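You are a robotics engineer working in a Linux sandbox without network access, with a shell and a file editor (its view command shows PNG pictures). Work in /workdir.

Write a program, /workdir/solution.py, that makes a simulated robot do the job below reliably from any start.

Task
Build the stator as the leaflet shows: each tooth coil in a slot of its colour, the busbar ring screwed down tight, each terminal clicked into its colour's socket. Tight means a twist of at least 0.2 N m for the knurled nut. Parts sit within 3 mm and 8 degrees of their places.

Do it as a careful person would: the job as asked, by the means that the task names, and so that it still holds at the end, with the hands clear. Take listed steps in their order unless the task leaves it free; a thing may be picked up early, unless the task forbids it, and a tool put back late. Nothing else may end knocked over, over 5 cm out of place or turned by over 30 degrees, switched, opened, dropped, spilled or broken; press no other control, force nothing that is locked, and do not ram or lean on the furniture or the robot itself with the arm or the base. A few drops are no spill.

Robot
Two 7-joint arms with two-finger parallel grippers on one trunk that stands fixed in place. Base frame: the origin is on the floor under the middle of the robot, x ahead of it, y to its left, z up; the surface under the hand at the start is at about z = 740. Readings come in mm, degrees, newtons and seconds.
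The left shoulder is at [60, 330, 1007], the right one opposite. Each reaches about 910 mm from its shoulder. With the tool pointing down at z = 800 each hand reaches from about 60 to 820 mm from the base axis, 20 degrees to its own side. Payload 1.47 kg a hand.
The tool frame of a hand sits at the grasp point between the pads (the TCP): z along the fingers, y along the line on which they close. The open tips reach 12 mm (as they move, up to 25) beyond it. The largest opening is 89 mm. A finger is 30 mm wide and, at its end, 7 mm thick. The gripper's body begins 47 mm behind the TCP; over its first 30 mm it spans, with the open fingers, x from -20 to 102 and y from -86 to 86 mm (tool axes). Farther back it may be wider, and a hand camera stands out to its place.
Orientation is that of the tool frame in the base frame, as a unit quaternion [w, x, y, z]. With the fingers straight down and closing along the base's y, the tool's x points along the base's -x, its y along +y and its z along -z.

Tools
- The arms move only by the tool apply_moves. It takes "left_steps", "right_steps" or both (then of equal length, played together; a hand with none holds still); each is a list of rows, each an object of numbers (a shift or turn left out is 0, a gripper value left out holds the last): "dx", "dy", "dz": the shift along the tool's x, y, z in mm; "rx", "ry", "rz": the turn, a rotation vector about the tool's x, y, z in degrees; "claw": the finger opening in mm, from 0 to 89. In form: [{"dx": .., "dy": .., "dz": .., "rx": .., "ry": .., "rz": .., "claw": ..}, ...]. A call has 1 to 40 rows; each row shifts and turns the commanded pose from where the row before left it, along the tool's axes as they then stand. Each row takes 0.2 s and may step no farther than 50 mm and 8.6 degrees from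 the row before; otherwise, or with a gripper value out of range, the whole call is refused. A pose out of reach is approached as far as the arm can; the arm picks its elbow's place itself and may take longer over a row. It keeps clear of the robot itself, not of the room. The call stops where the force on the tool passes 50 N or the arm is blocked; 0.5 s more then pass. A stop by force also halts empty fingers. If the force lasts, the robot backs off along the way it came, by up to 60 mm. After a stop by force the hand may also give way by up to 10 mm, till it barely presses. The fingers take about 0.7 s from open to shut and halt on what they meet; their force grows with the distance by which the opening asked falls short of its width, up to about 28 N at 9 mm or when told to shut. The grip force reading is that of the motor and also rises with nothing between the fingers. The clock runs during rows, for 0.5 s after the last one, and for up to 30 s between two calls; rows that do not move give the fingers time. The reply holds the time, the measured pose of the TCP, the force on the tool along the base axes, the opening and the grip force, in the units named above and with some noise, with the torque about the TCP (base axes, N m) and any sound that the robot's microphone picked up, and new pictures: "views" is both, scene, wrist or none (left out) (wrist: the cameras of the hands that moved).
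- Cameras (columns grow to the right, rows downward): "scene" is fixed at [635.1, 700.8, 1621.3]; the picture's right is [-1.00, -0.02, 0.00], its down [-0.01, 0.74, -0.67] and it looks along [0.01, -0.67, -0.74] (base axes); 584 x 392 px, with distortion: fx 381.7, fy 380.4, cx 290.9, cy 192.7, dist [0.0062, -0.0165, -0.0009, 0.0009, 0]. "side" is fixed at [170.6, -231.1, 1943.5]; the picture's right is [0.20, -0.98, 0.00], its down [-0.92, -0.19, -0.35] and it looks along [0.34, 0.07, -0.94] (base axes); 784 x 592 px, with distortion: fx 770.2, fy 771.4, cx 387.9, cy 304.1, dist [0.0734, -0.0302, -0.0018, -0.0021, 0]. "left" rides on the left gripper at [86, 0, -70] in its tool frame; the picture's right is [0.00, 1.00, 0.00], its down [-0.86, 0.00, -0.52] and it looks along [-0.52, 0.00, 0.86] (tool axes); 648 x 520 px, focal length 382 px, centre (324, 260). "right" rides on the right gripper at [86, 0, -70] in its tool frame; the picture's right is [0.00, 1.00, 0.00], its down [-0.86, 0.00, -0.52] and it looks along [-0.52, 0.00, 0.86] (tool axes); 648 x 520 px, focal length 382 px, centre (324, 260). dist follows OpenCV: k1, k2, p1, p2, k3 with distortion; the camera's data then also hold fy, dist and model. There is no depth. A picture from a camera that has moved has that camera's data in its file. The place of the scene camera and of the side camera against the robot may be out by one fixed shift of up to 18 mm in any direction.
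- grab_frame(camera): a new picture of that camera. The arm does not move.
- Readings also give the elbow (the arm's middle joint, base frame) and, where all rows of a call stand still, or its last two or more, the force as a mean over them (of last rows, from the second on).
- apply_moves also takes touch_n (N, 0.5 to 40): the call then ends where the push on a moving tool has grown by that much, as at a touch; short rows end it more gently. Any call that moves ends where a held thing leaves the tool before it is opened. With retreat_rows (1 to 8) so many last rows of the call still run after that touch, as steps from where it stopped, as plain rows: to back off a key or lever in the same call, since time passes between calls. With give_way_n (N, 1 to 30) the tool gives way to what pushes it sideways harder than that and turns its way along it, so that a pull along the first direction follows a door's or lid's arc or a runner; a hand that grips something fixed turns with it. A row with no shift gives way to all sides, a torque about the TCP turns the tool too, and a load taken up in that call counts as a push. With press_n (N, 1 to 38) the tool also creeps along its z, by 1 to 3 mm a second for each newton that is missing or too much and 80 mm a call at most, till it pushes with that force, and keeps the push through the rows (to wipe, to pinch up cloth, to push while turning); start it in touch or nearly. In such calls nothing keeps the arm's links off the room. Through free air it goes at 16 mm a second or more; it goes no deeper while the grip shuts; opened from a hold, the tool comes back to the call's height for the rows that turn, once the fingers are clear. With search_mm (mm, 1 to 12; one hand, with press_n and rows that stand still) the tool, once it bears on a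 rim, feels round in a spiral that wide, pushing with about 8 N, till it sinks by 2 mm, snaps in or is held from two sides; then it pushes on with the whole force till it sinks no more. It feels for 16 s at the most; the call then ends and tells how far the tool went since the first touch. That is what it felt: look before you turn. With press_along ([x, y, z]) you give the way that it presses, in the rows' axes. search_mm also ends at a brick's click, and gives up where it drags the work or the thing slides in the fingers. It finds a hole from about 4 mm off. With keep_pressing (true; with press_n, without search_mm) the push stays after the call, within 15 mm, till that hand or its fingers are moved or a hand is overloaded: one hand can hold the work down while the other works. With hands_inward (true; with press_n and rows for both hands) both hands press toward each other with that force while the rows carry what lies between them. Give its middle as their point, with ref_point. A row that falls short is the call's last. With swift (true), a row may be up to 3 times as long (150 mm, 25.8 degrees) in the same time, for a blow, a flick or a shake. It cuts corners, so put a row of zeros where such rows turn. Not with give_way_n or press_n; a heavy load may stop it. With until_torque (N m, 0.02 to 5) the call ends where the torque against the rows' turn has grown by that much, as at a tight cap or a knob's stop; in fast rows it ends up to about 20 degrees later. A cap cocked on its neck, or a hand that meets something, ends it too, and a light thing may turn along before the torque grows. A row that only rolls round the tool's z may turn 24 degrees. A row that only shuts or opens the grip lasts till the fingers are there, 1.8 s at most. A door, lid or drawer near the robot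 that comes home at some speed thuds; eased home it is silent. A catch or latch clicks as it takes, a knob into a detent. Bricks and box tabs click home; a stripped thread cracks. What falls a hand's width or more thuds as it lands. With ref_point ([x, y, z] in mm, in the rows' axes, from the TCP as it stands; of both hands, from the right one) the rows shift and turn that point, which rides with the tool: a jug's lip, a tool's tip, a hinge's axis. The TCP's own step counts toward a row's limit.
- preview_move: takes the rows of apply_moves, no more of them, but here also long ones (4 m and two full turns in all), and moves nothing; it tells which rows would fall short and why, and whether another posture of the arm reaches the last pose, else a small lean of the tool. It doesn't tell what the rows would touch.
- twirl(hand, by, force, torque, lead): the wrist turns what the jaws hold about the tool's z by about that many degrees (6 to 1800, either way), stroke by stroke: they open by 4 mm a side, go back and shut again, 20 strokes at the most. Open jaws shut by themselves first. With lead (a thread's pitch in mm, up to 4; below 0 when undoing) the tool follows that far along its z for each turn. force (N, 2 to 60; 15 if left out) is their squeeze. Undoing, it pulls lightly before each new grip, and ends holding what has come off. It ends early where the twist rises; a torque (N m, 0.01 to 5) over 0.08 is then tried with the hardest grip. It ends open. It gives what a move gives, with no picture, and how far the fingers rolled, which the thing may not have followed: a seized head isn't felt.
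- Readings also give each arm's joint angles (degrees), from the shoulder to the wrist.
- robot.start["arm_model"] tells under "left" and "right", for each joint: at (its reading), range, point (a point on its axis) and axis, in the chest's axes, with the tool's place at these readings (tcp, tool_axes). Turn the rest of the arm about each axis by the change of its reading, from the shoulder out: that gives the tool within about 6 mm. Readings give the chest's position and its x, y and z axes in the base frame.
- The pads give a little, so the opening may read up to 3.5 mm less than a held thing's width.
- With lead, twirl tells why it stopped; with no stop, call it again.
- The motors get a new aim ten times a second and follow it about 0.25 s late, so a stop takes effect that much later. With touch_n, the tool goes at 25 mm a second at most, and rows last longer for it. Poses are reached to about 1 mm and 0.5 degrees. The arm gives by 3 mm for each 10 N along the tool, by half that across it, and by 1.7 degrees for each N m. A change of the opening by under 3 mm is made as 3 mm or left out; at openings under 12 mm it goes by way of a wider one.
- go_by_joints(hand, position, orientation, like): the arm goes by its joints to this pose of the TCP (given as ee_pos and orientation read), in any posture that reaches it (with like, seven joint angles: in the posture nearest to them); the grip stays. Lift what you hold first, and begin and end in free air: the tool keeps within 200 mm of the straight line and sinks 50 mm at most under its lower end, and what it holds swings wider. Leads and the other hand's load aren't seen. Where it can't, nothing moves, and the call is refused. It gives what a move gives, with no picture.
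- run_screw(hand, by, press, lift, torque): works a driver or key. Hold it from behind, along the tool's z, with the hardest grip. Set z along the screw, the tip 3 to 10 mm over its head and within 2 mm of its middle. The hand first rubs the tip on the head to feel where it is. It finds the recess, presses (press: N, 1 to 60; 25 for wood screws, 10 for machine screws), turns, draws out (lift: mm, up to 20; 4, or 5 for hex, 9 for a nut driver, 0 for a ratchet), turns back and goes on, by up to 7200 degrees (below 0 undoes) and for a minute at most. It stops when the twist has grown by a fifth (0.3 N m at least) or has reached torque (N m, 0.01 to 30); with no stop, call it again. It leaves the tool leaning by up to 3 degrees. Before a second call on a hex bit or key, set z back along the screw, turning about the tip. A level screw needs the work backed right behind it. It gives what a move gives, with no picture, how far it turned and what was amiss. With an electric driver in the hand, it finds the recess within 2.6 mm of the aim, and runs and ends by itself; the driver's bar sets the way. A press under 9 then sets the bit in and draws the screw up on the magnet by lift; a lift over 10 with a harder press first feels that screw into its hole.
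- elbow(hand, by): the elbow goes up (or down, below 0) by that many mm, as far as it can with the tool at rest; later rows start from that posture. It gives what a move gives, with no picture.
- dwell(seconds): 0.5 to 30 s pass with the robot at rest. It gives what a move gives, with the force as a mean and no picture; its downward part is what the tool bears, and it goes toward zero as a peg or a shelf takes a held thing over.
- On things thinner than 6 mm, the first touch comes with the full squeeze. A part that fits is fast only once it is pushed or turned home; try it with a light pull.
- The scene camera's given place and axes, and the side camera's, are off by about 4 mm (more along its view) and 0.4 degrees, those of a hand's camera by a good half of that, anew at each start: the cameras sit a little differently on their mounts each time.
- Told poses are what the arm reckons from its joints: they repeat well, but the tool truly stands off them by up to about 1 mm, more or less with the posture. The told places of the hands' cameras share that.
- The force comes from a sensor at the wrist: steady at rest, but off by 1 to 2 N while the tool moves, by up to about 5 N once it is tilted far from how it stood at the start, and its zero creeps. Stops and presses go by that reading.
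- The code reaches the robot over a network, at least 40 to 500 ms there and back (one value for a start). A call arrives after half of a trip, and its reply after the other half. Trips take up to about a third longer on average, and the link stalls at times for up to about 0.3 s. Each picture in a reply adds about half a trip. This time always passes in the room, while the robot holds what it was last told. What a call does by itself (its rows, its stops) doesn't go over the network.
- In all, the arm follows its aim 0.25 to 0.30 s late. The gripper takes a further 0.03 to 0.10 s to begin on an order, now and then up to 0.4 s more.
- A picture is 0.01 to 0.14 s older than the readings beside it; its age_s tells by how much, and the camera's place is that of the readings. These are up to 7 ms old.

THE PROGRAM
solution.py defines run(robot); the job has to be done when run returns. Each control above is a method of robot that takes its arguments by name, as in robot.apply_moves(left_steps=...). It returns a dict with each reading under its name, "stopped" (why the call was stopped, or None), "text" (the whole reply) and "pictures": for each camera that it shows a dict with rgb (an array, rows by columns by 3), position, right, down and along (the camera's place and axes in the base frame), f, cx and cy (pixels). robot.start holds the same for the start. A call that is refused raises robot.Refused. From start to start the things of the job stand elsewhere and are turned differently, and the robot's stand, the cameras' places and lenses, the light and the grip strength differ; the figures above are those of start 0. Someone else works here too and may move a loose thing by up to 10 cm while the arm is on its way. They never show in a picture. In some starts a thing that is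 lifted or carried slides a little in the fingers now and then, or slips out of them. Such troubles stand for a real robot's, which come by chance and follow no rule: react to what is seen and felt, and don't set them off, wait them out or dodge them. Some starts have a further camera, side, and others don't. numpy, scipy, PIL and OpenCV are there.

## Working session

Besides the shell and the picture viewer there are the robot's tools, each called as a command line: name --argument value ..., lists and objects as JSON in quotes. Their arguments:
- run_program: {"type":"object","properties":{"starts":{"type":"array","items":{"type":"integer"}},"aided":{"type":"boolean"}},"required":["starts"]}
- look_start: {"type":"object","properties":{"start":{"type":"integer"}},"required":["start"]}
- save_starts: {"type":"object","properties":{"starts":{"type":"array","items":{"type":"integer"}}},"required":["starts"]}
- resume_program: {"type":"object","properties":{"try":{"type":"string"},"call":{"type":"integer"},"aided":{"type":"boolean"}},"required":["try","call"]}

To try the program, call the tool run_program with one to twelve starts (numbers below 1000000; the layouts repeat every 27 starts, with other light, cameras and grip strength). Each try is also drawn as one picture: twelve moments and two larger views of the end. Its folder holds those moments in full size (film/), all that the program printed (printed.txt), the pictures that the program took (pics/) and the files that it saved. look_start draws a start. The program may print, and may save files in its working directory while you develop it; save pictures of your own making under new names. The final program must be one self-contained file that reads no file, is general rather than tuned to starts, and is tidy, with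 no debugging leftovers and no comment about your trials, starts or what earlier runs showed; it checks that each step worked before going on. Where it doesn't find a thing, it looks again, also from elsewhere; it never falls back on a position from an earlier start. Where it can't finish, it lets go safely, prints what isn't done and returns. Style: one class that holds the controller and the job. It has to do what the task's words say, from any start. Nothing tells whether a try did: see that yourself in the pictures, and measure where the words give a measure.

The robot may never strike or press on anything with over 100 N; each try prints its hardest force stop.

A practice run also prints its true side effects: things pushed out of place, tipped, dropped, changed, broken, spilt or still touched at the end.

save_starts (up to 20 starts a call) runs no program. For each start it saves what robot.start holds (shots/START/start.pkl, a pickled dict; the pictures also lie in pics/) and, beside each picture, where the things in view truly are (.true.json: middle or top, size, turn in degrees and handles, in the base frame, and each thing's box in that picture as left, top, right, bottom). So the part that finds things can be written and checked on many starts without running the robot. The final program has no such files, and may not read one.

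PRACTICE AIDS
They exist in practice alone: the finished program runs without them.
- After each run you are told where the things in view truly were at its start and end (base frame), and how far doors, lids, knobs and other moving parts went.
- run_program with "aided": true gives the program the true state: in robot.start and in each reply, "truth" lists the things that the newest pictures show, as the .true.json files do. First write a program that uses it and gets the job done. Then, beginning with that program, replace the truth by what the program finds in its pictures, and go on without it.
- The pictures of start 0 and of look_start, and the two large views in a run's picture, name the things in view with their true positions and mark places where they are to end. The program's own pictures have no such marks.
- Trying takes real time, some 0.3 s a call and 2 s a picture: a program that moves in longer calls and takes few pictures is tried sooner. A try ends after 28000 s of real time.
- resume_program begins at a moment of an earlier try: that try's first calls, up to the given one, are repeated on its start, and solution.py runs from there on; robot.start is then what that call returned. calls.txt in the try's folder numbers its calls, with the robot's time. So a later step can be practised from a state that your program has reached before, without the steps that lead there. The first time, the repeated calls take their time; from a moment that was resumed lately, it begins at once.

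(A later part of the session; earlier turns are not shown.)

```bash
            onward = np.min([cost + self.judge(hand, rests @ grip.pose, CARRY_HEIGHT, grip, rows)
                             for cost, hand, grip in finals], 0)
            costs = onward + [cost + self.judge(hand, self.setting_down(part.kind, rests, grip), CARRY_HEIGHT, grip, rows)
                              for cost, hand, grip in ways]
            if np.isfinite(costs.min()):
                way, index = np.unravel_index(costs.argmin(), costs.shape)
                return Record(cost=costs.min(), part=part, hand=ways[way][1], grip=ways[way][2],
                              place=None, rest=rests[index])
        return None

    def plan(self, places):
        """How to bring one of the loose parts to one of these places, or at least nearer to it."""
        options = [(part, self.ways_to_take(part)) for part in self.parts
                   if (part.kind, part.colour) == (places[0].kind, places[0].colour)]
        for planner in (self.direct_plan, self.staging_plan):
            plans = [plan for part, ways in options for plan in [planner(part, ways, places)] if plan]
            if plans:
                return min(plans, key=lambda plan: plan.cost)
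        return None

E
cat > src/60_job.py <<'E'
    # ------------------------------------------------------------------ taking and setting down

    def pick(self, plan):
        """Takes the plan's part after a last look at it, and lifts it to the carrying height."""
        hand, part, grip = plan.hand, plan.part, plan.grip
        goal = part.pose @ grip.pose
        self.work_with(hand)
        self.travel(hand, shift(z=CARRY_HEIGHT) @ goal)
        hover = next((height for height in range(50, int(CARRY_HEIGHT), 15) if self.clearance(
            (shift(z=height) @ goal)[None], self.hand_balls(WIDE_OPEN), self.obstacles(), self.table)[0] > 12),
            CARRY_HEIGHT)
        self.line(hand, shift(z=hover) @ goal, claw=WIDE_OPEN)
        self.note([self.snap(hand)], self.middle(part), 130)
        seen = [other for other in self.parts if other is not part
                and (other.kind, other.colour) == (part.kind, part.colour)
                and np.linalg.norm(self.middle(other) - self.middle(part)) < 15
                and angle_between(other.pose, part.pose) < 20]
        if not seen:
            self.parts = [other for other in self.parts if other is not part]
            raise RuntimeError(f"the {part.kind} does not lie as it was last seen")
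        part = plan.part = seen[0]
        goal = part.pose @ grip.pose
        if np.isinf(self.pick_costs(hand, part, [grip])[0]):
            raise RuntimeError(f"the chosen grip does not reach the {part.kind}")
        over = self.corners(part)[:, 2].max() + 12 - apply(goal, self.finger_points(grip.opening))[:, 2].min()
        self.line(hand, shift(z=hover) @ goal, claw=grip.opening)
        self.line(hand, shift(z=min(hover, over)) @ goal)
        short = self.lower(hand, goal)
        if short > 3:
            raise RuntimeError(f"a finger met something on its way down to the {part.kind}")
        if short:
            self.rise(hand, 1.0)
        self.set_claw(hand, 0)
        if abs(self.opening(hand) - grip.width) > 2.5:
            self.set_claw(hand, grip.opening)
            raise RuntimeError(f"the fingers did not close on the {part.kind} as they should")
        self.parts = [other for other in self.parts if other is not part]
        self.arms[hand].load = Record(kind=part.kind, colour=part.colour, width=self.opening(hand),
                                      grip=np.linalg.inv(part.pose) @ self.arms[hand].aim)
        self.rise(hand, 10, step=5)
        self.rise_clear(hand)

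    def held(self, hand):
        load = self.arms[hand].load
        return Record(pose=load.grip, width=load.width, opening=load.width + 13)

    def let_go(self, hand, by=8.0):
        load, self.arms[hand].load = self.arms[hand].load, None
        self.set_claw(hand, load.width + by)

    def set_down(self, hand, rest):
        load = self.arms[hand].load
        goal = self.setting_down(load.kind, rest[None], self.held(hand))[0]
        self.travel(hand, shift(z=CARRY_HEIGHT) @ goal)
        self.line(hand, shift(z=22) @ goal)
        if self.lower(hand, goal, touch=3.0, step=2.5) > 12:
            raise RuntimeError(f"something is in the way where the {load.kind} was to be set down")
        self.let_go(hand, 13)
        self.parts.append(Record(kind=load.kind, colour=load.colour, pose=rest, level=self.table))
        self.rise_clear(hand)

    # ------------------------------------------------------------------ fitting

    def hover_over(self, plan, height):
        """Brings the held part over its place, this much higher than its seat, and takes a last look.
        Returns the seat."""
        hand, kind = plan.hand, plan.place.kind
        arm = self.arms[hand]
        seat = arm.housing @ plan.place.pose @ turn(z=plan.spin)
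        goal = seat @ arm.load.grip
        self.travel(hand, shift(z=self.lift_over(kind, goal[None], self.held(hand))[0]) @ goal)
        self.line(hand, shift(z=height) @ goal)
        self.last_look(hand, self.snap(hand), seat)
        return seat

    def last_look(self, hand, view, seat):
        pass

    def sink(self, hand, goal, hover, slack, tries):
        """Lowers the held part to a goal, trying these shifts and turns in turn where it sticks."""
        for x, y, yaw in tries:
            centre = shift(*self.housing[:3, 3])
            aim = shift(x, y) @ centre @ turn(z=yaw) @ np.linalg.inv(centre) @ goal
            self.line(hand, shift(z=hover) @ aim)
            short = self.lower(hand, aim, step=3.0)
            if short < slack:
                return
            hover = short + 3
            self.rise(hand, 3)
        raise RuntimeError(f"the {self.arms[hand].load.kind} does not go into its place")

    def feel(self, hand, point, force):
        """Presses on a point with the shut fingertips; returns how much higher it is than given."""
        aim = self.arms[hand].aim
        pitch = np.degrees(np.arcsin(aim[2, 0]))
        goal = self.pad_pose(point, heading(aim[:3, 0]), pitch * (abs(pitch) > 2), 1.0, 0)
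        self.line(hand, shift(z=16) @ goal, claw=0)
        return self.lower(hand, shift(z=-5) @ goal, touch=force, step=2.0) - 5

    def fit_coil(self, plan):
        hand, over = plan.hand, COIL_HEIGHT + 8
        seat = self.hover_over(plan, over)
        goal = self.letting_go("coil", seat, self.held(hand))
        hover = over - goal[2, 3] + (seat @ self.arms[hand].load.grip)[2, 3]
        self.sink(hand, goal, hover, 3, [(0, 0, 0)] + [(*point, 0) for radius in (1.5, 3) for point in circle(radius, corners=6)])
        self.let_go(hand)
        self.rise(hand, 22)
        if abs(self.feel(hand, apply(seat, (0, 0, COIL_HEIGHT)), 6)) > 2:
            raise RuntimeError("the coil is not down in its slot")

    def fit_ring(self, plan):
        hand, over = plan.hand, STUD_TOP - POST_TOP + 8
        seat = self.hover_over(plan, over)
        tries = [(0, 0, 0)] + [(*point, yaw) for radius in (1.2, 2.4) for yaw in (0, 0.8, -0.8)
                               for point in circle(radius, corners=6)]
        self.sink(hand, seat @ self.arms[hand].load.grip, over, 4, tries)
        self.let_go(hand, 12)
        self.rise(hand, 25)
        if abs(self.feel(hand, apply(seat, (0, 48, RING_HEIGHT)), 8)) > 2:
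            raise RuntimeError("the ring is not down on its posts")

    def fit_nut(self, plan):
        hand, over = plan.hand, STUD_TOP - RING_TOP + 6
        seat = self.hover_over(plan, over)
        goal = self.letting_go("nut", seat, self.held(hand))
        self.sink(hand, goal, over - (THREAD_START - RING_TOP), STUD_TOP - THREAD_START - 3,
                  [(0, 0, 0)] + [(*point, 0) for radius in (1.2, 2.4) for point in circle(radius, corners=8)])
        self.let_go(hand)

    def tighten(self, place):
        """Runs a nut down its stud till it is tight, and feels that it then sits on the ring."""
        options = []
        for hand in HANDS:
            arm = self.arms[hand]
            point = apply(arm.housing @ place.pose, (0, 0, 5 + self.fingertip(25.6)))
            pose = tool(point, heading(point - arm.shoulder))
            options.append((self.inverse(hand, (shift(z=35) @ pose)[None])[1][0]
                            + np.linalg.norm(point - arm.shoulder) / 1000 + 0.3 * arm.parked, hand, pose))
        _, hand, pose = min(options, key=lambda option: option[0])
        self.work_with(hand)
        self.travel(hand, shift(z=35) @ pose)
        self.set_claw(hand, 38)
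        if self.lower(hand, pose) > 2:
            raise RuntimeError("the fingers do not get round the nut")
        for _ in range(5):
            self.reply = self.robot.twirl(hand=hand, by=1080, force=15, torque=NUT_TORQUE, lead=THREAD_PITCH)
            self.arms[hand].aim = self.measured(hand)
            self.rise(hand, 22)
            if "rose to the torque" in self.reply_text:
                break
        else:
            raise RuntimeError("the nut does not get tight")

    def fit_terminal(self, plan):
        hand, over = plan.hand, TERMINAL_LENGTH - TERMINAL_BODY + 6
        seat = self.hover_over(plan, over)
        self.sink(hand, shift(z=2.5) @ seat @ self.arms[hand].load.grip, over - 2.5, 3,
                  [(0, 0, 0)] + [(*point, 0) for radius in (1.3, 2.6) for point in circle(radius, corners=8)])
        self.push_down(hand, CLICK_FORCE)
        clicked = "snap" in self.reply["text"]
        self.let_go(hand)
        self.rise(hand, 35)
        if not clicked:
            raise RuntimeError("the terminal did not click")

    # ------------------------------------------------------------------ the job

    def list_places(self):
        def place(kind, colour, pose):
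            return Record(kind=kind, colour=colour, pose=pose, filled=False)

        self.places = [place("coil", colour, turn(z=40 * index) @ shift(SLOT_RADIUS, 0, BORE_FLOOR))
                       for colour in COLOURS for index in range(9) if self.slot_colours[index] == colour]
        self.places += [place("ring", None, RING_SEAT)]
        self.places += [place("nut", None, shift(*stud, RING_TOP)) for stud in STUDS]
        self.places += [place("terminal", COLOURS[index], RING_SEAT @ shift(
            (index - 1) * SOCKET_SPACING, SOCKET_OFFSET, RING_HEIGHT + TERMINAL_BODY) @ turn(x=180))
            for index in (2, 1, 0)]

    def fill(self, places):
        """Fills one of these places, which all take the same kind of part."""
        for attempt in range(12):
            try:
                plan = self.plan(places)
                if plan is None:
                    self.note(self.survey(attempt))
                    continue
                self.pick(plan)
                if plan.place is None:
                    self.set_down(plan.hand, plan.rest)
                    continue
                getattr(self, "fit_" + plan.place.kind)(plan)
                plan.place.filled = True
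                return plan.place
            except RuntimeError as trouble:
                print("Trouble:", trouble)
                if any(arm.load for arm in self.arms.values()):
                    raise
        raise RuntimeError("no part")

    def build(self):
        self.get_bearings()
        self.list_places()
        while todo := [place for place in self.places if not place.filled]:
            place = self.fill([place for place in todo if (place.kind, place.colour) == (todo[0].kind, todo[0].colour)])
            if place.kind == "nut":
                self.tighten(place)
        for hand in HANDS:
            self.park(hand)


def run(robot):
    StatorBuilder(robot).build()
E
python3 - <<'E'
p='/workdir/src/30_see.py';s=open(p).read()
s=s.replace("best = Record(kind=kind, colour=colour, pose=guess.pose, score=score)","best = Record(kind=kind, colour=colour, pose=guess.pose, level=level, score=score)")
s=s.replace('ring = Record(kind="ring", colour=None, pose=pose)','ring = Record(kind="ring", colour=None, pose=pose, level=self.table)')
s=s.replace('''        for part in found:
            part.range = np.linalg.norm(self.middle(part) - view.pose[:3, 3])
''','')
s=s.replace("found = [ring] if ring else []","found = [ring] if ring and self.on_table(self.middle(ring)) else []")
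open(p,'w').write(s)
p='/workdir/src/60_job.py';s=open(p).read()
s=s.replace('''            self.arms[hand].aim = self.measured(hand)
            self.rise(hand, 22)
            if "rose to the torque" in self.reply_text:
                break
        else:
            raise RuntimeError("the nut does not get tight")
''','''            self.arms[hand].aim = self.measured(hand)
            if "rose to the torque" in self.reply["text"]:
                break
            self.line(hand, pose)
        else:
            raise RuntimeError("the nut does not get tight")
        self.rise(hand, 25)
        beside_stud = apply(self.arms[hand].aim, (0, 12, 0))[:2]
        if abs(self.feel(hand, (*beside_stud, self.arms[hand].housing[2, 3] + RING_TOP + NUT_HEIGHT), 4)) > 1.5:
            raise RuntimeError("the nut is not down on the ring")
''')
open(p,'w').write(s)
E
cat > dev/t_plan.py <<'E'
import sys,pickle,time,glob;sys.path.insert(0,'/workdir/dev')
exec(''.join(open(f).read() for f in sorted(glob.glob('/workdir/src/*.py'))))
from layouts import layout
class R: Refused=KeyError
def mk(st):
    r=R();r.start=pickle.load(open(f'/workdir/shots/{st}/start.pkl','rb'));return StatorBuilder(r)
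def reply(v): return {'pictures':{v['h']:v},v['h']+'_ee_pos':v['tcp'][:3,3],v['h']+'_grip_width':v['w']}
def topart(t):
    k=[k for k in SHAPES if k in t['name']]
    if not k or 'holder' in t['name']: return None
    k=k[0];c=([c for c in COLOURS if t['name'].startswith(c)]+[None])[0];P=shift(*t['centre'][:2],740)@turn(z=t['yaw'] if k!='nut' else 0)
    P=P@{'coil':shift(-2.9),'ring':shift(-5,-13.4),'nut':np.eye(4),'terminal':shift(-16.75)@SHAPES['terminal'].rests[0]}[k]
    return Record(kind=k,colour=c,pose=P,level=740.)
if __name__=='__main__':
  for st in map(int,sys.argv[1:]):
    s=mk(st);V=pickle.load(open(f'/workdir/runs/010_start{st}/views.pkl','rb'));t0=time.time()
    views=[s.view_from(v['h'],reply(v)) for v in V]
    ok=s.find_housing(views),s.find_furniture(views);s.note(views)
    print(st,ok,s.housing[:2,3].round(),round(heading(s.housing[:3,0]),1),''.join(c[0] for c in s.slot_colours),np.round(s.furniture[:2],1)[:,:5].tolist(),len(s.parts),[len(s.viewpoints(h,apply(s.housing,(0,0,62)),245,[(-150,-12),(-80,12),(0,35),(0,0),(80,12),(150,-12)])) for h in HANDS],round(time.time()-t0,1))
    s.housing=shift(*(s.housing[:2,3]/10).round()*10,740);s.parts=[p for p in map(topart,layout(st)) if p];s.list_places();o=[];t0=time.time()
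    while todo:=[p for p in s.places if not p.filled]:
        pl=s.plan([p for p in todo if (p.kind,p.colour)==(todo[0].kind,todo[0].colour)])
        if pl is None: o.append('FAIL'+todo[0].kind);todo[0].filled=True;continue
        pit=round(np.degrees(np.arcsin((pl.part.pose@pl.grip.pose)[2,0])))
        o.append(f"{'*' if pl.place is None else ''}{pl.part.kind[0]}{pl.hand[0].upper()}{pit}/{pl.cost:.1f}")
        if pl.place is None: pl.part.pose=pl.rest
        else: pl.place.filled=True;s.parts=[p for p in s.parts if p is not pl.part]
        if len(o)>30: break
    print('   ',' '.join(o),round(time.time()-t0,1))
E
python3 dev/t_plan.py 1 2 3 4 7 8 12 13 19 21 22 25
```

```text
1 (True, True) [585. -95.] 0.2 rybrybryb [[715.7, 162.0, 1.6, 64.7, 21.5], [918.5, -94.6, 0.0, 100.0, 215.9]] 15 [4, 5] 1.6
    cR0/2.2 cR12/2.5 *cR24/3.8 cR0/1.2 cR0/1.1 cR0/1.4 cL12/2.2 cL0/1.0 cR0/1.1 cL0/2.0 *rR0/2.2 rR0/1.4 nR0/0.4 nR0/0.4 *tL-24/4.2 tR55/1.5 tL55/2.2 tL55/1.8 3.7
2 (True, True) [ 575. -102.] -0.0 rybrybryb [[716.6, 159.1, 1.6, 64.3, 21.4], [897.3, -100.6, 0.0, 100.0, 174.7]] 15 [4, 5] 1.6
    cR0/1.3 cL0/1.5 *cL-12/3.3 cR0/1.2 cR0/1.2 cL0/1.4 cL0/2.2 cL0/1.0 cL0/1.0 cR0/1.0 rR0/1.7 nL0/0.7 nL12/1.4 *tL-12/4.1 tR55/1.6 *tL0/2.4 tR55/1.7 tL55/1.8 3.3
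3 (True, True) [578. 101.] 1.4 rybrybryb [[713.2, 358.6, 1.6, 63.5, 21.4], [913.4, 98.5, -0.0, 100.0, 213.8]] 15 [5, 4] 1.5
    cL0/1.1 cL0/1.3 cL0/1.4 cL0/1.1 cL12/2.2 *cL24/3.3 cR0/1.0 cL0/1.4 cL0/1.9 cL-24/3.3 rR12/2.9 nL0/0.3 nL0/0.7 *tL0/3.8 tL55/1.9 *tL0/2.6 tR55/1.9 *tL12/4.1 tL55/1.7 3.3
4 (True, True) [580. 102.] -0.2 rybrybryb [[716.4, 365.0, 0.0, 22.0, 65.5], [914.3, 101.4, -0.0, 100.0, 214.0]] 15 [5, 4] 1.7
    cL0/1.4 cR0/1.4 *cR0/1.8 cL0/1.4 cR0/1.0 cL0/1.4 cL0/1.6 cL12/2.0 cR24/2.9 cL24/3.2 rR12/2.5 nL0/0.3 nL0/0.4 *tL12/3.7 tL55/1.9 *tL-12/3.5 tR55/2.0 FAILterminal 3.7
7 (True, True) [579. -95.] 0.0 rybrybryb [[714.5, 168.3, 1.6, 65.6, 22.1], [924.6, -123.4, 0.0, 100.0, 217.9]] 15 [4, 5] 1.9
    cL0/1.2 cR0/1.3 cR0/1.4 cL0/1.3 cR0/1.4 cL0/1.9 cR0/1.2 cL0/1.5 *cL46/5.3 cR0/1.0 *rR0/2.2 rR0/1.4 nL0/0.4 nL12/1.8 tR55/1.6 *tR24/4.5 tL55/2.0 *tR0/2.6 tR55/2.0 3.9
8 (True, True) [582.  -1.] -0.1 rybrybryb [[717.4, 260.3, 1.6, 64.2, 21.4], [916.7, -0.7, -0.0, 100.0, 216.4]] 15 [5, 5] 1.7
    cL0/1.2 cR0/1.3 cL12/2.2 cR0/0.9 cL0/1.5 cL12/1.7 cR0/1.4 cL12/1.9 *cL46/6.3 cL0/1.3 rR0/1.4 nL0/0.3 nL0/0.7 FAILterminal tL55/2.0 *tL12/3.4 tL55/1.7 2.4
12 (True, True) [582.  53.] 2.2 rybrybryb [[710.4, 308.3, 1.6, 63.6, 22.0], [919.3, 56.1, -0.0, 100.0, 213.6]] 15 [5, 5] 1.8
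    cL0/1.1 cL0/1.1 cR0/1.6 cL0/1.0 cR0/1.3 cL0/1.9 cL0/1.1 cR0/1.3 cL0/1.5 rR0/2.4 nR0/0.4 nL-12/2.9 *tL0/2.8 tL55/1.9 *tL12/3.7 tL55/1.9 tL55/1.8 2.5
13 (True, True) [630. -45.] 0.2 rybrybryb [[765.0, 212.4, 0.0, 22.0, 64.2], [969.1, -43.4, 0.0, 100.0, 214.5]] 15 [5, 5] 1.8
    cR0/1.4 cL0/1.9 cR24/3.3 cR0/1.2 cR12/2.0 cL-12/2.7 cL0/1.3 cR0/1.3 cL0/1.3 *rR0/2.6 rR0/1.8 nL0/0.4 *nL24/4.3 nR12/1.1 *tL0/2.1 tR55/1.5 *tL46/6.4 tR55/1.8 tL55/2.0 3.8
19 (True, True) [ 578. -102.] -0.1 rybrybryb [[710.9, 153.9, 1.6, 63.4, 21.4], [919.9, -8.6, 0.0, 100.0, 217.7]] 15 [4, 5] 1.8
    cR0/1.0 cR0/1.3 cL-12/2.4 cR0/1.2 cR0/1.3 cR12/2.1 cR0/1.1 cL0/1.3 cL0/1.3 *rR36/6.4 rR0/1.2 nR0/0.4 nL12/1.9 tL55/2.1 *tL-36/6.1 tR55/1.9 tL55/1.8 2.5
21 (True, True) [581. 103.] 0.1 rybrybryb [[715.1, 360.0, 0.0, 21.4, 64.6], [919.3, 100.2, 0.0, 100.0, 215.1]] 15 [5, 4] 1.5
    cL0/1.1 cR0/1.6 cL24/3.0 cL0/1.1 cL0/1.3 cL24/3.1 cL0/1.1 cR0/1.2 cL0/1.6 *rR12/3.6 rL12/2.1 nL0/0.4 nL0/0.5 *tL0/3.2 tL55/1.9 *tL0/2.8 tL55/1.9 FAILterminal 3.0
22 (True, True) [581.  46.] -0.0 rybrybryb [[716.8, 306.0, 1.6, 64.3, 21.4], [891.5, 78.5, -0.1, 100.0, 215.5]] 15 [5, 5] 1.7
    cR0/1.0 cL0/1.3 cL0/1.4 cR0/1.0 cL0/1.0 cL0/1.4 cR0/0.9 cL0/1.3 cL0/1.3 *rR24/5.6 rR0/2.1 nL0/0.4 nL12/1.1 tL55/1.9 *tL0/2.5 tR55/1.9 tL55/2.6 2.7
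25 (True, True) [628. -97.] 0.3 rybrybryb [[762.1, 162.5, 1.6, 64.6, 21.9], [1117.6, -65.0, 0.0, 100.0, 283.1]] 15 [3, 5] 1.9
    cR0/1.1 cL12/1.9 cL24/4.5 cR0/0.9 cL0/1.7 *cL36/4.7 cR0/1.2 cR0/1.3 cL12/2.1 cL12/2.3 *rR0/2.2 rR0/1.4 nR0/0.4 *nL0/0.9 nR0/0.4 tL55/2.2 *tR36/6.5 tR55/1.8 *tL0/2.5 tL55/1.7 4.7
```

```bash
cd /workdir && wc -l src/*.py && cat src/00_head.py src/10_arm.py
```

```text
  122 src/00_head.py
  157 src/10_arm.py
  128 src/20_move.py
  239 src/30_see.py
  162 src/40_find.py
  163 src/50_plan.py
  217 src/60_job.py
 1188 total
"""Builds the stator: nine tooth coils, the busbar ring with its two nuts, three terminals.

Lengths are in mm and angles in degrees; a pose is a 4 x 4 matrix in the robot's base frame.
The parts are found in the pictures of the two hand cameras by drawing their known shapes over
the coloured areas. A part goes to its place in one grip where an arm can do that, and by way of
a free spot on the table where none can.
"""
import itertools
from functools import cmp_to_key
from types import SimpleNamespace as Record

import cv2
import numpy as np
from scipy.optimize import least_squares
from scipy.spatial.transform import Rotation


def shift(x=0.0, y=0.0, z=0.0):
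    pose = np.eye(4)
    pose[:3, 3] = x, y, z
    return pose


def turn(x=0.0, y=0.0, z=0.0):
    """The turn by this rotation vector."""
    pose = np.eye(4)
    pose[:3, :3] = cv2.Rodrigues(np.radians([x, y, z], dtype=float))[0]
    return pose


def tool(point, yaw, pitch=0.0):
    """A hand pose: fingers down, the camera on the side of yaw, the tips swung that way by pitch."""
    return shift(*point) @ turn(z=yaw) @ turn(x=180) @ turn(y=pitch)


def apply(pose, points):
    return np.asarray(points, float) @ pose[:3, :3].T + pose[:3, 3]


def heading(vector):
    return np.degrees(np.arctan2(vector[1], vector[0]))


def angle_between(first, second):
    return np.degrees(Rotation.from_matrix(first[:3, :3].T @ second[:3, :3]).magnitude())


def circle(radius, x=0.0, y=0.0, corners=24):
    angles = np.arange(corners) * 2 * np.pi / corners
    return np.c_[x + radius * np.cos(angles), y + radius * np.sin(angles)]


def prism(outline, bottom, top, layer=None, strength=1.0):
    """A convex piece of a shape; layer is the index of its tint, None where it has no colour."""
    corners = np.array([(x, y, z) for z in (bottom, top) for x, y in outline], float)
    ink = tuple(255 * strength * (layer == index) for index in range(3))
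    return Record(corners=corners, low=corners.min(0), high=corners.max(0), ink=ink)


def wedge(*edges):
    """An outline that is symmetric about the x axis, from pairs of x and half width."""
    return [(x, side * half) for x, half in edges for side in (1, -1)]


HANDS = ("left", "right")
COLOURS = ("red", "yellow", "blue")
# Hue from, hue to, usual saturation.
TINTS = {"red": (-25, 10, 0.6), "yellow": (32, 70, 0.6), "blue": (195, 250, 0.55),
         "copper": (10, 31, 0.6), "brass": (27, 65, 0.38)}

# The parts in their own frames. A coil's x points to its dovetail, the ring's y to its sockets,
# a terminal's z to its pin. The rests are the ways in which a part lies still on the table.
SOCKET_SPACING, SOCKET_OFFSET, RING_HEIGHT = 32.0, 72.0, 12.0
COIL_HEIGHT, NUT_HEIGHT, TERMINAL_BODY, TERMINAL_LENGTH = 62.0, 14.0, 23.5, 33.5
SHAPES = {
    "coil": Record(
        middle=(0, 0, 31), radius=19, reach=36,
        pieces=[prism(wedge((-12, 10), (-2, 13), (12, 13)), 58, COIL_HEIGHT, 0),
                prism(wedge((-12, 9.5), (-9.7, 9.5)), 0, 48),
                prism(wedge((-9.7, 10.5), (-8.4, 10.5)), 0, 58, 0),
                prism(wedge((-8.4, 10), (-2, 11.8), (10.5, 11.8)), 4.5, 56, 1),
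                prism(wedge((10.5, 13), (12, 13)), 0, 58, 0),
                prism(wedge((12, 3.7), (16.5, 5.3)), 0, 48, 0, 0.5),
                prism(wedge((16.5, 5.3), (17.8, 5.8)), 0, 48)],
        rests=[np.eye(4), shift(z=13) @ turn(x=90), shift(z=13) @ turn(x=-90),
               shift(z=12) @ turn(y=-90), shift(z=17.8) @ turn(y=90)]),
    "ring": Record(
        middle=(0, 20, 6), radius=112, reach=112,
        pieces=[piece for index in range(3) for x in [(index - 1) * SOCKET_SPACING] for piece in (
            prism(circle(11.25, x, SOCKET_OFFSET), RING_HEIGHT - 0.1, RING_HEIGHT, index),
            prism(circle(3, x, SOCKET_OFFSET), RING_HEIGHT, RING_HEIGHT + 0.1))],
        rests=[np.eye(4)]),
    "nut": Record(
        middle=(0, 0, 7), radius=13, reach=15,
        pieces=[prism(circle(12.8), 0, NUT_HEIGHT, 0)],
        rests=[np.eye(4), shift(z=12.8) @ turn(y=90)]),
    "terminal": Record(
        middle=(0, 0, 16), radius=18, reach=18,
        pieces=[prism(circle(3.5), 0, 1.3, 1), prism(circle(7.5), 1.3, TERMINAL_BODY, 0),
                prism(circle(2.7), TERMINAL_BODY, TERMINAL_LENGTH - 0.5, 1)],
        rests=[shift(z=7.5) @ turn(y=90), np.eye(4)]),
}

# The housing, whose frame lies on the table under the middle of its bore.
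DOT_RADIUS, RIM_TOP = 70.3, 62.3
DOTS = np.c_[circle(DOT_RADIUS, corners=9), np.full(9, RIM_TOP)]
SLOT_RADIUS, BORE_FLOOR = 43.0, 14.0
STUDS, POST_TOP, STUD_TOP = ((0.0, 90.0), (0.0, -100.0)), 76.0, 104.0
RING_SEAT = shift(z=POST_TOP) @ turn(z=-90)
RING_TOP = POST_TOP + RING_HEIGHT
THREAD_START, THREAD_PITCH = RING_TOP + 7.0, 1.0
NUT_TORQUE, CLICK_FORCE = 0.3, 21.0

NOMINAL_TABLE = 740.0
CARRY_HEIGHT = 126.0    # over the table; nothing but the leaflet is taller
WIDE_OPEN = 89.0
ARM_REACH = 641.0       # from the shoulder to the wrist, with the elbow still a little bent


class StatorBuilder:
    """The controller of both arms, and the job."""

    def __init__(self, robot):
        self.robot, self.reply = robot, robot.start
        self.arms = {hand: self.read_arm(hand) for hand in HANDS}
        self.table = NOMINAL_TABLE
        self.housing = None
        self.slot_colours = []
        self.furniture = []     # outlines of the leaflet and the terminal holder
        self.parts = []         # the loose parts, as last seen
        self.places = []        # where each part belongs, in the leaflet's order

    # ------------------------------------------------------------------ the arms' geometry

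    def read_arm(self, hand):
        start = self.robot.start
        model, picture = start["arm_model"][hand], start["pictures"][hand]
        chest, tcp, camera = shift(*start["chest position"]), shift(*model["tcp"]), np.eye(4)
        for pose, axes in ((chest, start["chest axes"]), (tcp, model["tool_axes"]),
                           (camera, [picture["right"], picture["down"], picture["along"]])):
            pose[:3, :3] = Rotation.from_matrix(np.array(axes).T).as_matrix()
        axes = np.array(model["axis"]) @ chest[:3, :3].T
        points, aim = apply(chest, model["point"]), self.measured(hand)
        unmount = np.eye(4)
        unmount[:3, :3] = camera[:3, :3].T @ (chest @ tcp)[:3, :3]
        return Record(at=np.array(model["at"]), limits=np.array(model["range"]), points=points,
                      axes=axes / np.linalg.norm(axes, axis=1)[:, None], tcp=chest @ tcp,
                      shoulder=points[0], side=np.sign(points[0, 1]), aim=aim, unmount=unmount,
                      lens=shift(*camera[:3, :3].T @ (picture["position"] - aim[:3, 3])),
                      housing=None, load=None, parked=False)

    def forward(self, hand, joints):
        """For rows of joint angles: the tool's poses, and a point on each joint's axis and that axis."""
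        arm = self.arms[hand]
        poses, points, axes = np.tile(np.eye(4), (len(joints), 1, 1)), [], []
        for point, axis, change in zip(arm.points, arm.axes, np.radians(joints - arm.at).T):
            points.append(poses[:, :3, :3] @ point + poses[:, :3, 3])
            axes.append(poses[:, :3, :3] @ axis)
            step = np.tile(np.eye(4), (len(joints), 1, 1))
            step[:, :3, :3] = Rotation.from_rotvec(change[:, None] * axis).as_matrix()
            step[:, :3, 3] = point - step[:, :3, :3] @ point
            poses = poses @ step
        return poses @ arm.tcp, np.stack(points, 1), np.stack(axes, 1)

    def inverse(self, hand, poses, like=None):
        """Elbow-up joint angles for these poses, and a cost for each: infinite where out of reach."""
        arm = self.arms[hand]
        if like is None:
            wrists = poses[:, :3, 3] - 247 * poses[:, :3, 2] - arm.shoulder
            joints = np.tile([0.0, 15, 0, 100, 0, 65, 0], (len(poses), 1))
            joints[:, 0] = heading(wrists.T) * arm.axes[0, 2]
            now, _, axes = self.forward(hand, joints)
            offsets = Rotation.from_matrix(now[:, :3, :3].transpose(0, 2, 1) @ poses[:, :3, :3]).as_quat()
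            sense = np.sign(axes[0, 6] @ now[0, :3, 2])
            joints[:, 6] = sense * np.degrees(2 * np.arctan2(offsets[:, 2], offsets[:, 3]))
        else:
            joints = np.array(like, float)
            joints[:, 2] = 0
        moving = [0, 1, 3, 4, 5, 6]
        for _ in range(16):
            now, points, axes = self.forward(hand, joints)
            spin = Rotation.from_matrix(poses[:, :3, :3] @ now[:, :3, :3].transpose(0, 2, 1)).as_rotvec()
            error = np.c_[poses[:, :3, 3] - now[:, :3, 3], 200 * spin]
            slopes = np.concatenate([np.cross(axes, now[:, None, :3, 3] - points), 200 * axes], 2)[:, moving]
            step = np.degrees(np.linalg.solve(slopes @ slopes.transpose(0, 2, 1) + 30 * np.eye(6),
                                              slopes @ error[..., None])[..., 0])
            joints[:, moving] += step * np.minimum(1, 20 / (np.abs(step).max(1, keepdims=True) + 1e-9))
        if like is None:
            joints[:, 6] = (joints[:, 6] + 180) % 360 - 180
        spare = np.minimum(joints - arm.limits[:, 0], arm.limits[:, 1] - joints).min(1)
        slack = ARM_REACH - np.linalg.norm(points[:, 5] - arm.shoulder, axis=1)
        reached = ((np.linalg.norm(error, axis=1) < 0.5) & (spare > 6) & (slack > 0) & (joints[:, 5] > 12)
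                   & (joints[:, 1] > -60) & (np.abs(joints[:, 4]) < 110) & (points[:, 5:, 0].min(1) > 200))
        cost = (np.maximum(0, 1 - spare / 25) + np.maximum(0, 1 - slack / 20)
                + np.maximum(0, 1 - joints[:, 5] / 35) + np.abs(joints[:, 6]) / 400)
        return joints, np.where(reached, cost, np.inf)

    @staticmethod
    def fingertip(opening):
        """How far the fingertips reach past the tool's grasp point."""
        return np.sqrt(55.0 ** 2 - (opening / 2 - 8.93) ** 2) - 30.04

    def finger_points(self, *openings):
        """Points on the fingers' edges in the tool's frame, at each of these openings."""
        return np.array([(x, side * (opening / 2 + y), self.fingertip(opening) - back)
                         for opening in openings for side in (1, -1) for y, back, span in (
                             (0, 0, 5), (7, 0, 5), (12.5, 8, 5), (0, 9, 2), (7, 9, 2), (0, 18, 2),
                             (12.5, 18, 3), (0, 28, 2), (12.5, 28, 3))
                         for x in np.linspace(-15, 15, span)])

    def hand_balls(self, *openings):
        """Balls (x, y, z, radius) in the tool's frame that together cover the hand and its camera."""
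        half = max(openings) / 2
        balls = [(0, side * y, z, radius) for side in (1, -1) for y, z, radius in (
            (half + 12, -22, 17), (half + 20, -42, 18), (34, -66, 24), (20, -110, 38))]
        balls += [(0, 0, -70, 25), (-41, 0, -90, 20), (-41, 0, -110, 20), (50, 0, -76, 20),
                  (84, 0, -72, 25), (0, 0, -160, 52), (0, 0, -205, 52), (0, 0, -250, 55)]
        fingers = self.finger_points(*openings)
        return np.vstack([np.c_[fingers, np.zeros(len(fingers))], balls])

    # ------------------------------------------------------------------ what is in the way

    @staticmethod
    def block(pose, half_x, half_y, radius, top):
        """An obstacle that stands on the table: a rectangle round a pose, grown by a radius."""
        return [pose[0, 3], pose[1, 3], np.radians(heading(pose[:3, 0])), half_x, half_y, radius, top]

    def outline(self, part, margin=3.0):
        top = self.corners(part)[:, 2].max() + margin / 3
        if part.kind == "ring":
            return [self.block(part.pose, 0, 0, 58 + margin, top),
                    self.block(part.pose @ shift(5), 95, 0, 13 + margin, top),
                    self.block(part.pose @ shift(0, 68), 46, 18, margin, top)]
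        points = self.corners(part)[:, :2].astype(np.float32)
        centre, (length, width), yaw = cv2.minAreaRect(points)
        if part.kind != "coil" and abs(part.pose[2, 2]) > 0.9:
            return [self.block(shift(*centre), 0, 0, length / 2 + margin, top)]
        return [self.block(shift(*centre) @ turn(z=yaw), length / 2, width / 2, margin, top)]

    def fixture(self):
        """The outlines of the housing and of what is fitted to it so far; its plate comes first."""
        housing, level = self.housing, self.table
        rows = [self.block(housing @ shift(0, -4), 104, 121, 3, level + 21),
                self.block(housing, 0, 0, 80, level + RIM_TOP + 1),
                self.block(housing, 0, 0, 57, level + POST_TOP)]
        for stud in STUDS:
            rows += [self.block(housing @ shift(*stud), 0, 0, 11, level + POST_TOP),
                     self.block(housing @ shift(*stud), 0, 0, 6, level + STUD_TOP + 2)]
        for place in self.places:
            if place.filled and place.kind != "coil":
                rows += self.outline(Record(kind=place.kind, pose=housing @ place.pose), 1.0)
        return rows

    def obstacles(self, without=None):
        rows = self.furniture + (self.fixture() if self.housing is not None else [])
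        return rows + [row for part in self.parts if part is not without for row in self.outline(part)]

    @staticmethod
    def gaps(rows, points):
        """How far each point lies beside each obstacle (below zero: within it), and how far over it."""
        x, y, yaw, half_x, half_y, radius, top = np.array(rows, float).reshape(-1, 7).T
        east, north = points[..., :1] - x, points[..., 1:2] - y
        along = np.abs(east * np.cos(yaw) + north * np.sin(yaw)) - half_x
        across = np.abs(north * np.cos(yaw) - east * np.sin(yaw)) - half_y
        beside = np.hypot(np.maximum(along, 0), np.maximum(across, 0)) + np.minimum(np.maximum(along, across), 0)
        return beside - radius, points[..., 2:] - top

    def clearance(self, poses, balls, rows, floor):
        """For each tool pose, the least room that these balls keep from the obstacles and a floor."""
        centres = np.einsum("nij,bj->nbi", poses[:, :3, :3], balls[:, :3]) + poses[:, None, :3, 3]
        beside, above = self.gaps(rows, centres)
        room = np.where((beside > 0) & (above > 0), np.hypot(beside, above), np.maximum(beside, above))
        return (np.minimum(room.min(2, initial=np.inf), centres[..., 2] - floor) - balls[:, 3]).min(1)

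    def on_table(self, point):
        """Whether a point lies on the bench, off the housing and the furniture."""
        rows = self.furniture + self.fixture()[:1]
        return abs(point[1] - self.housing[1, 3]) < 650 and self.gaps(rows, point)[0].min() > -3
```

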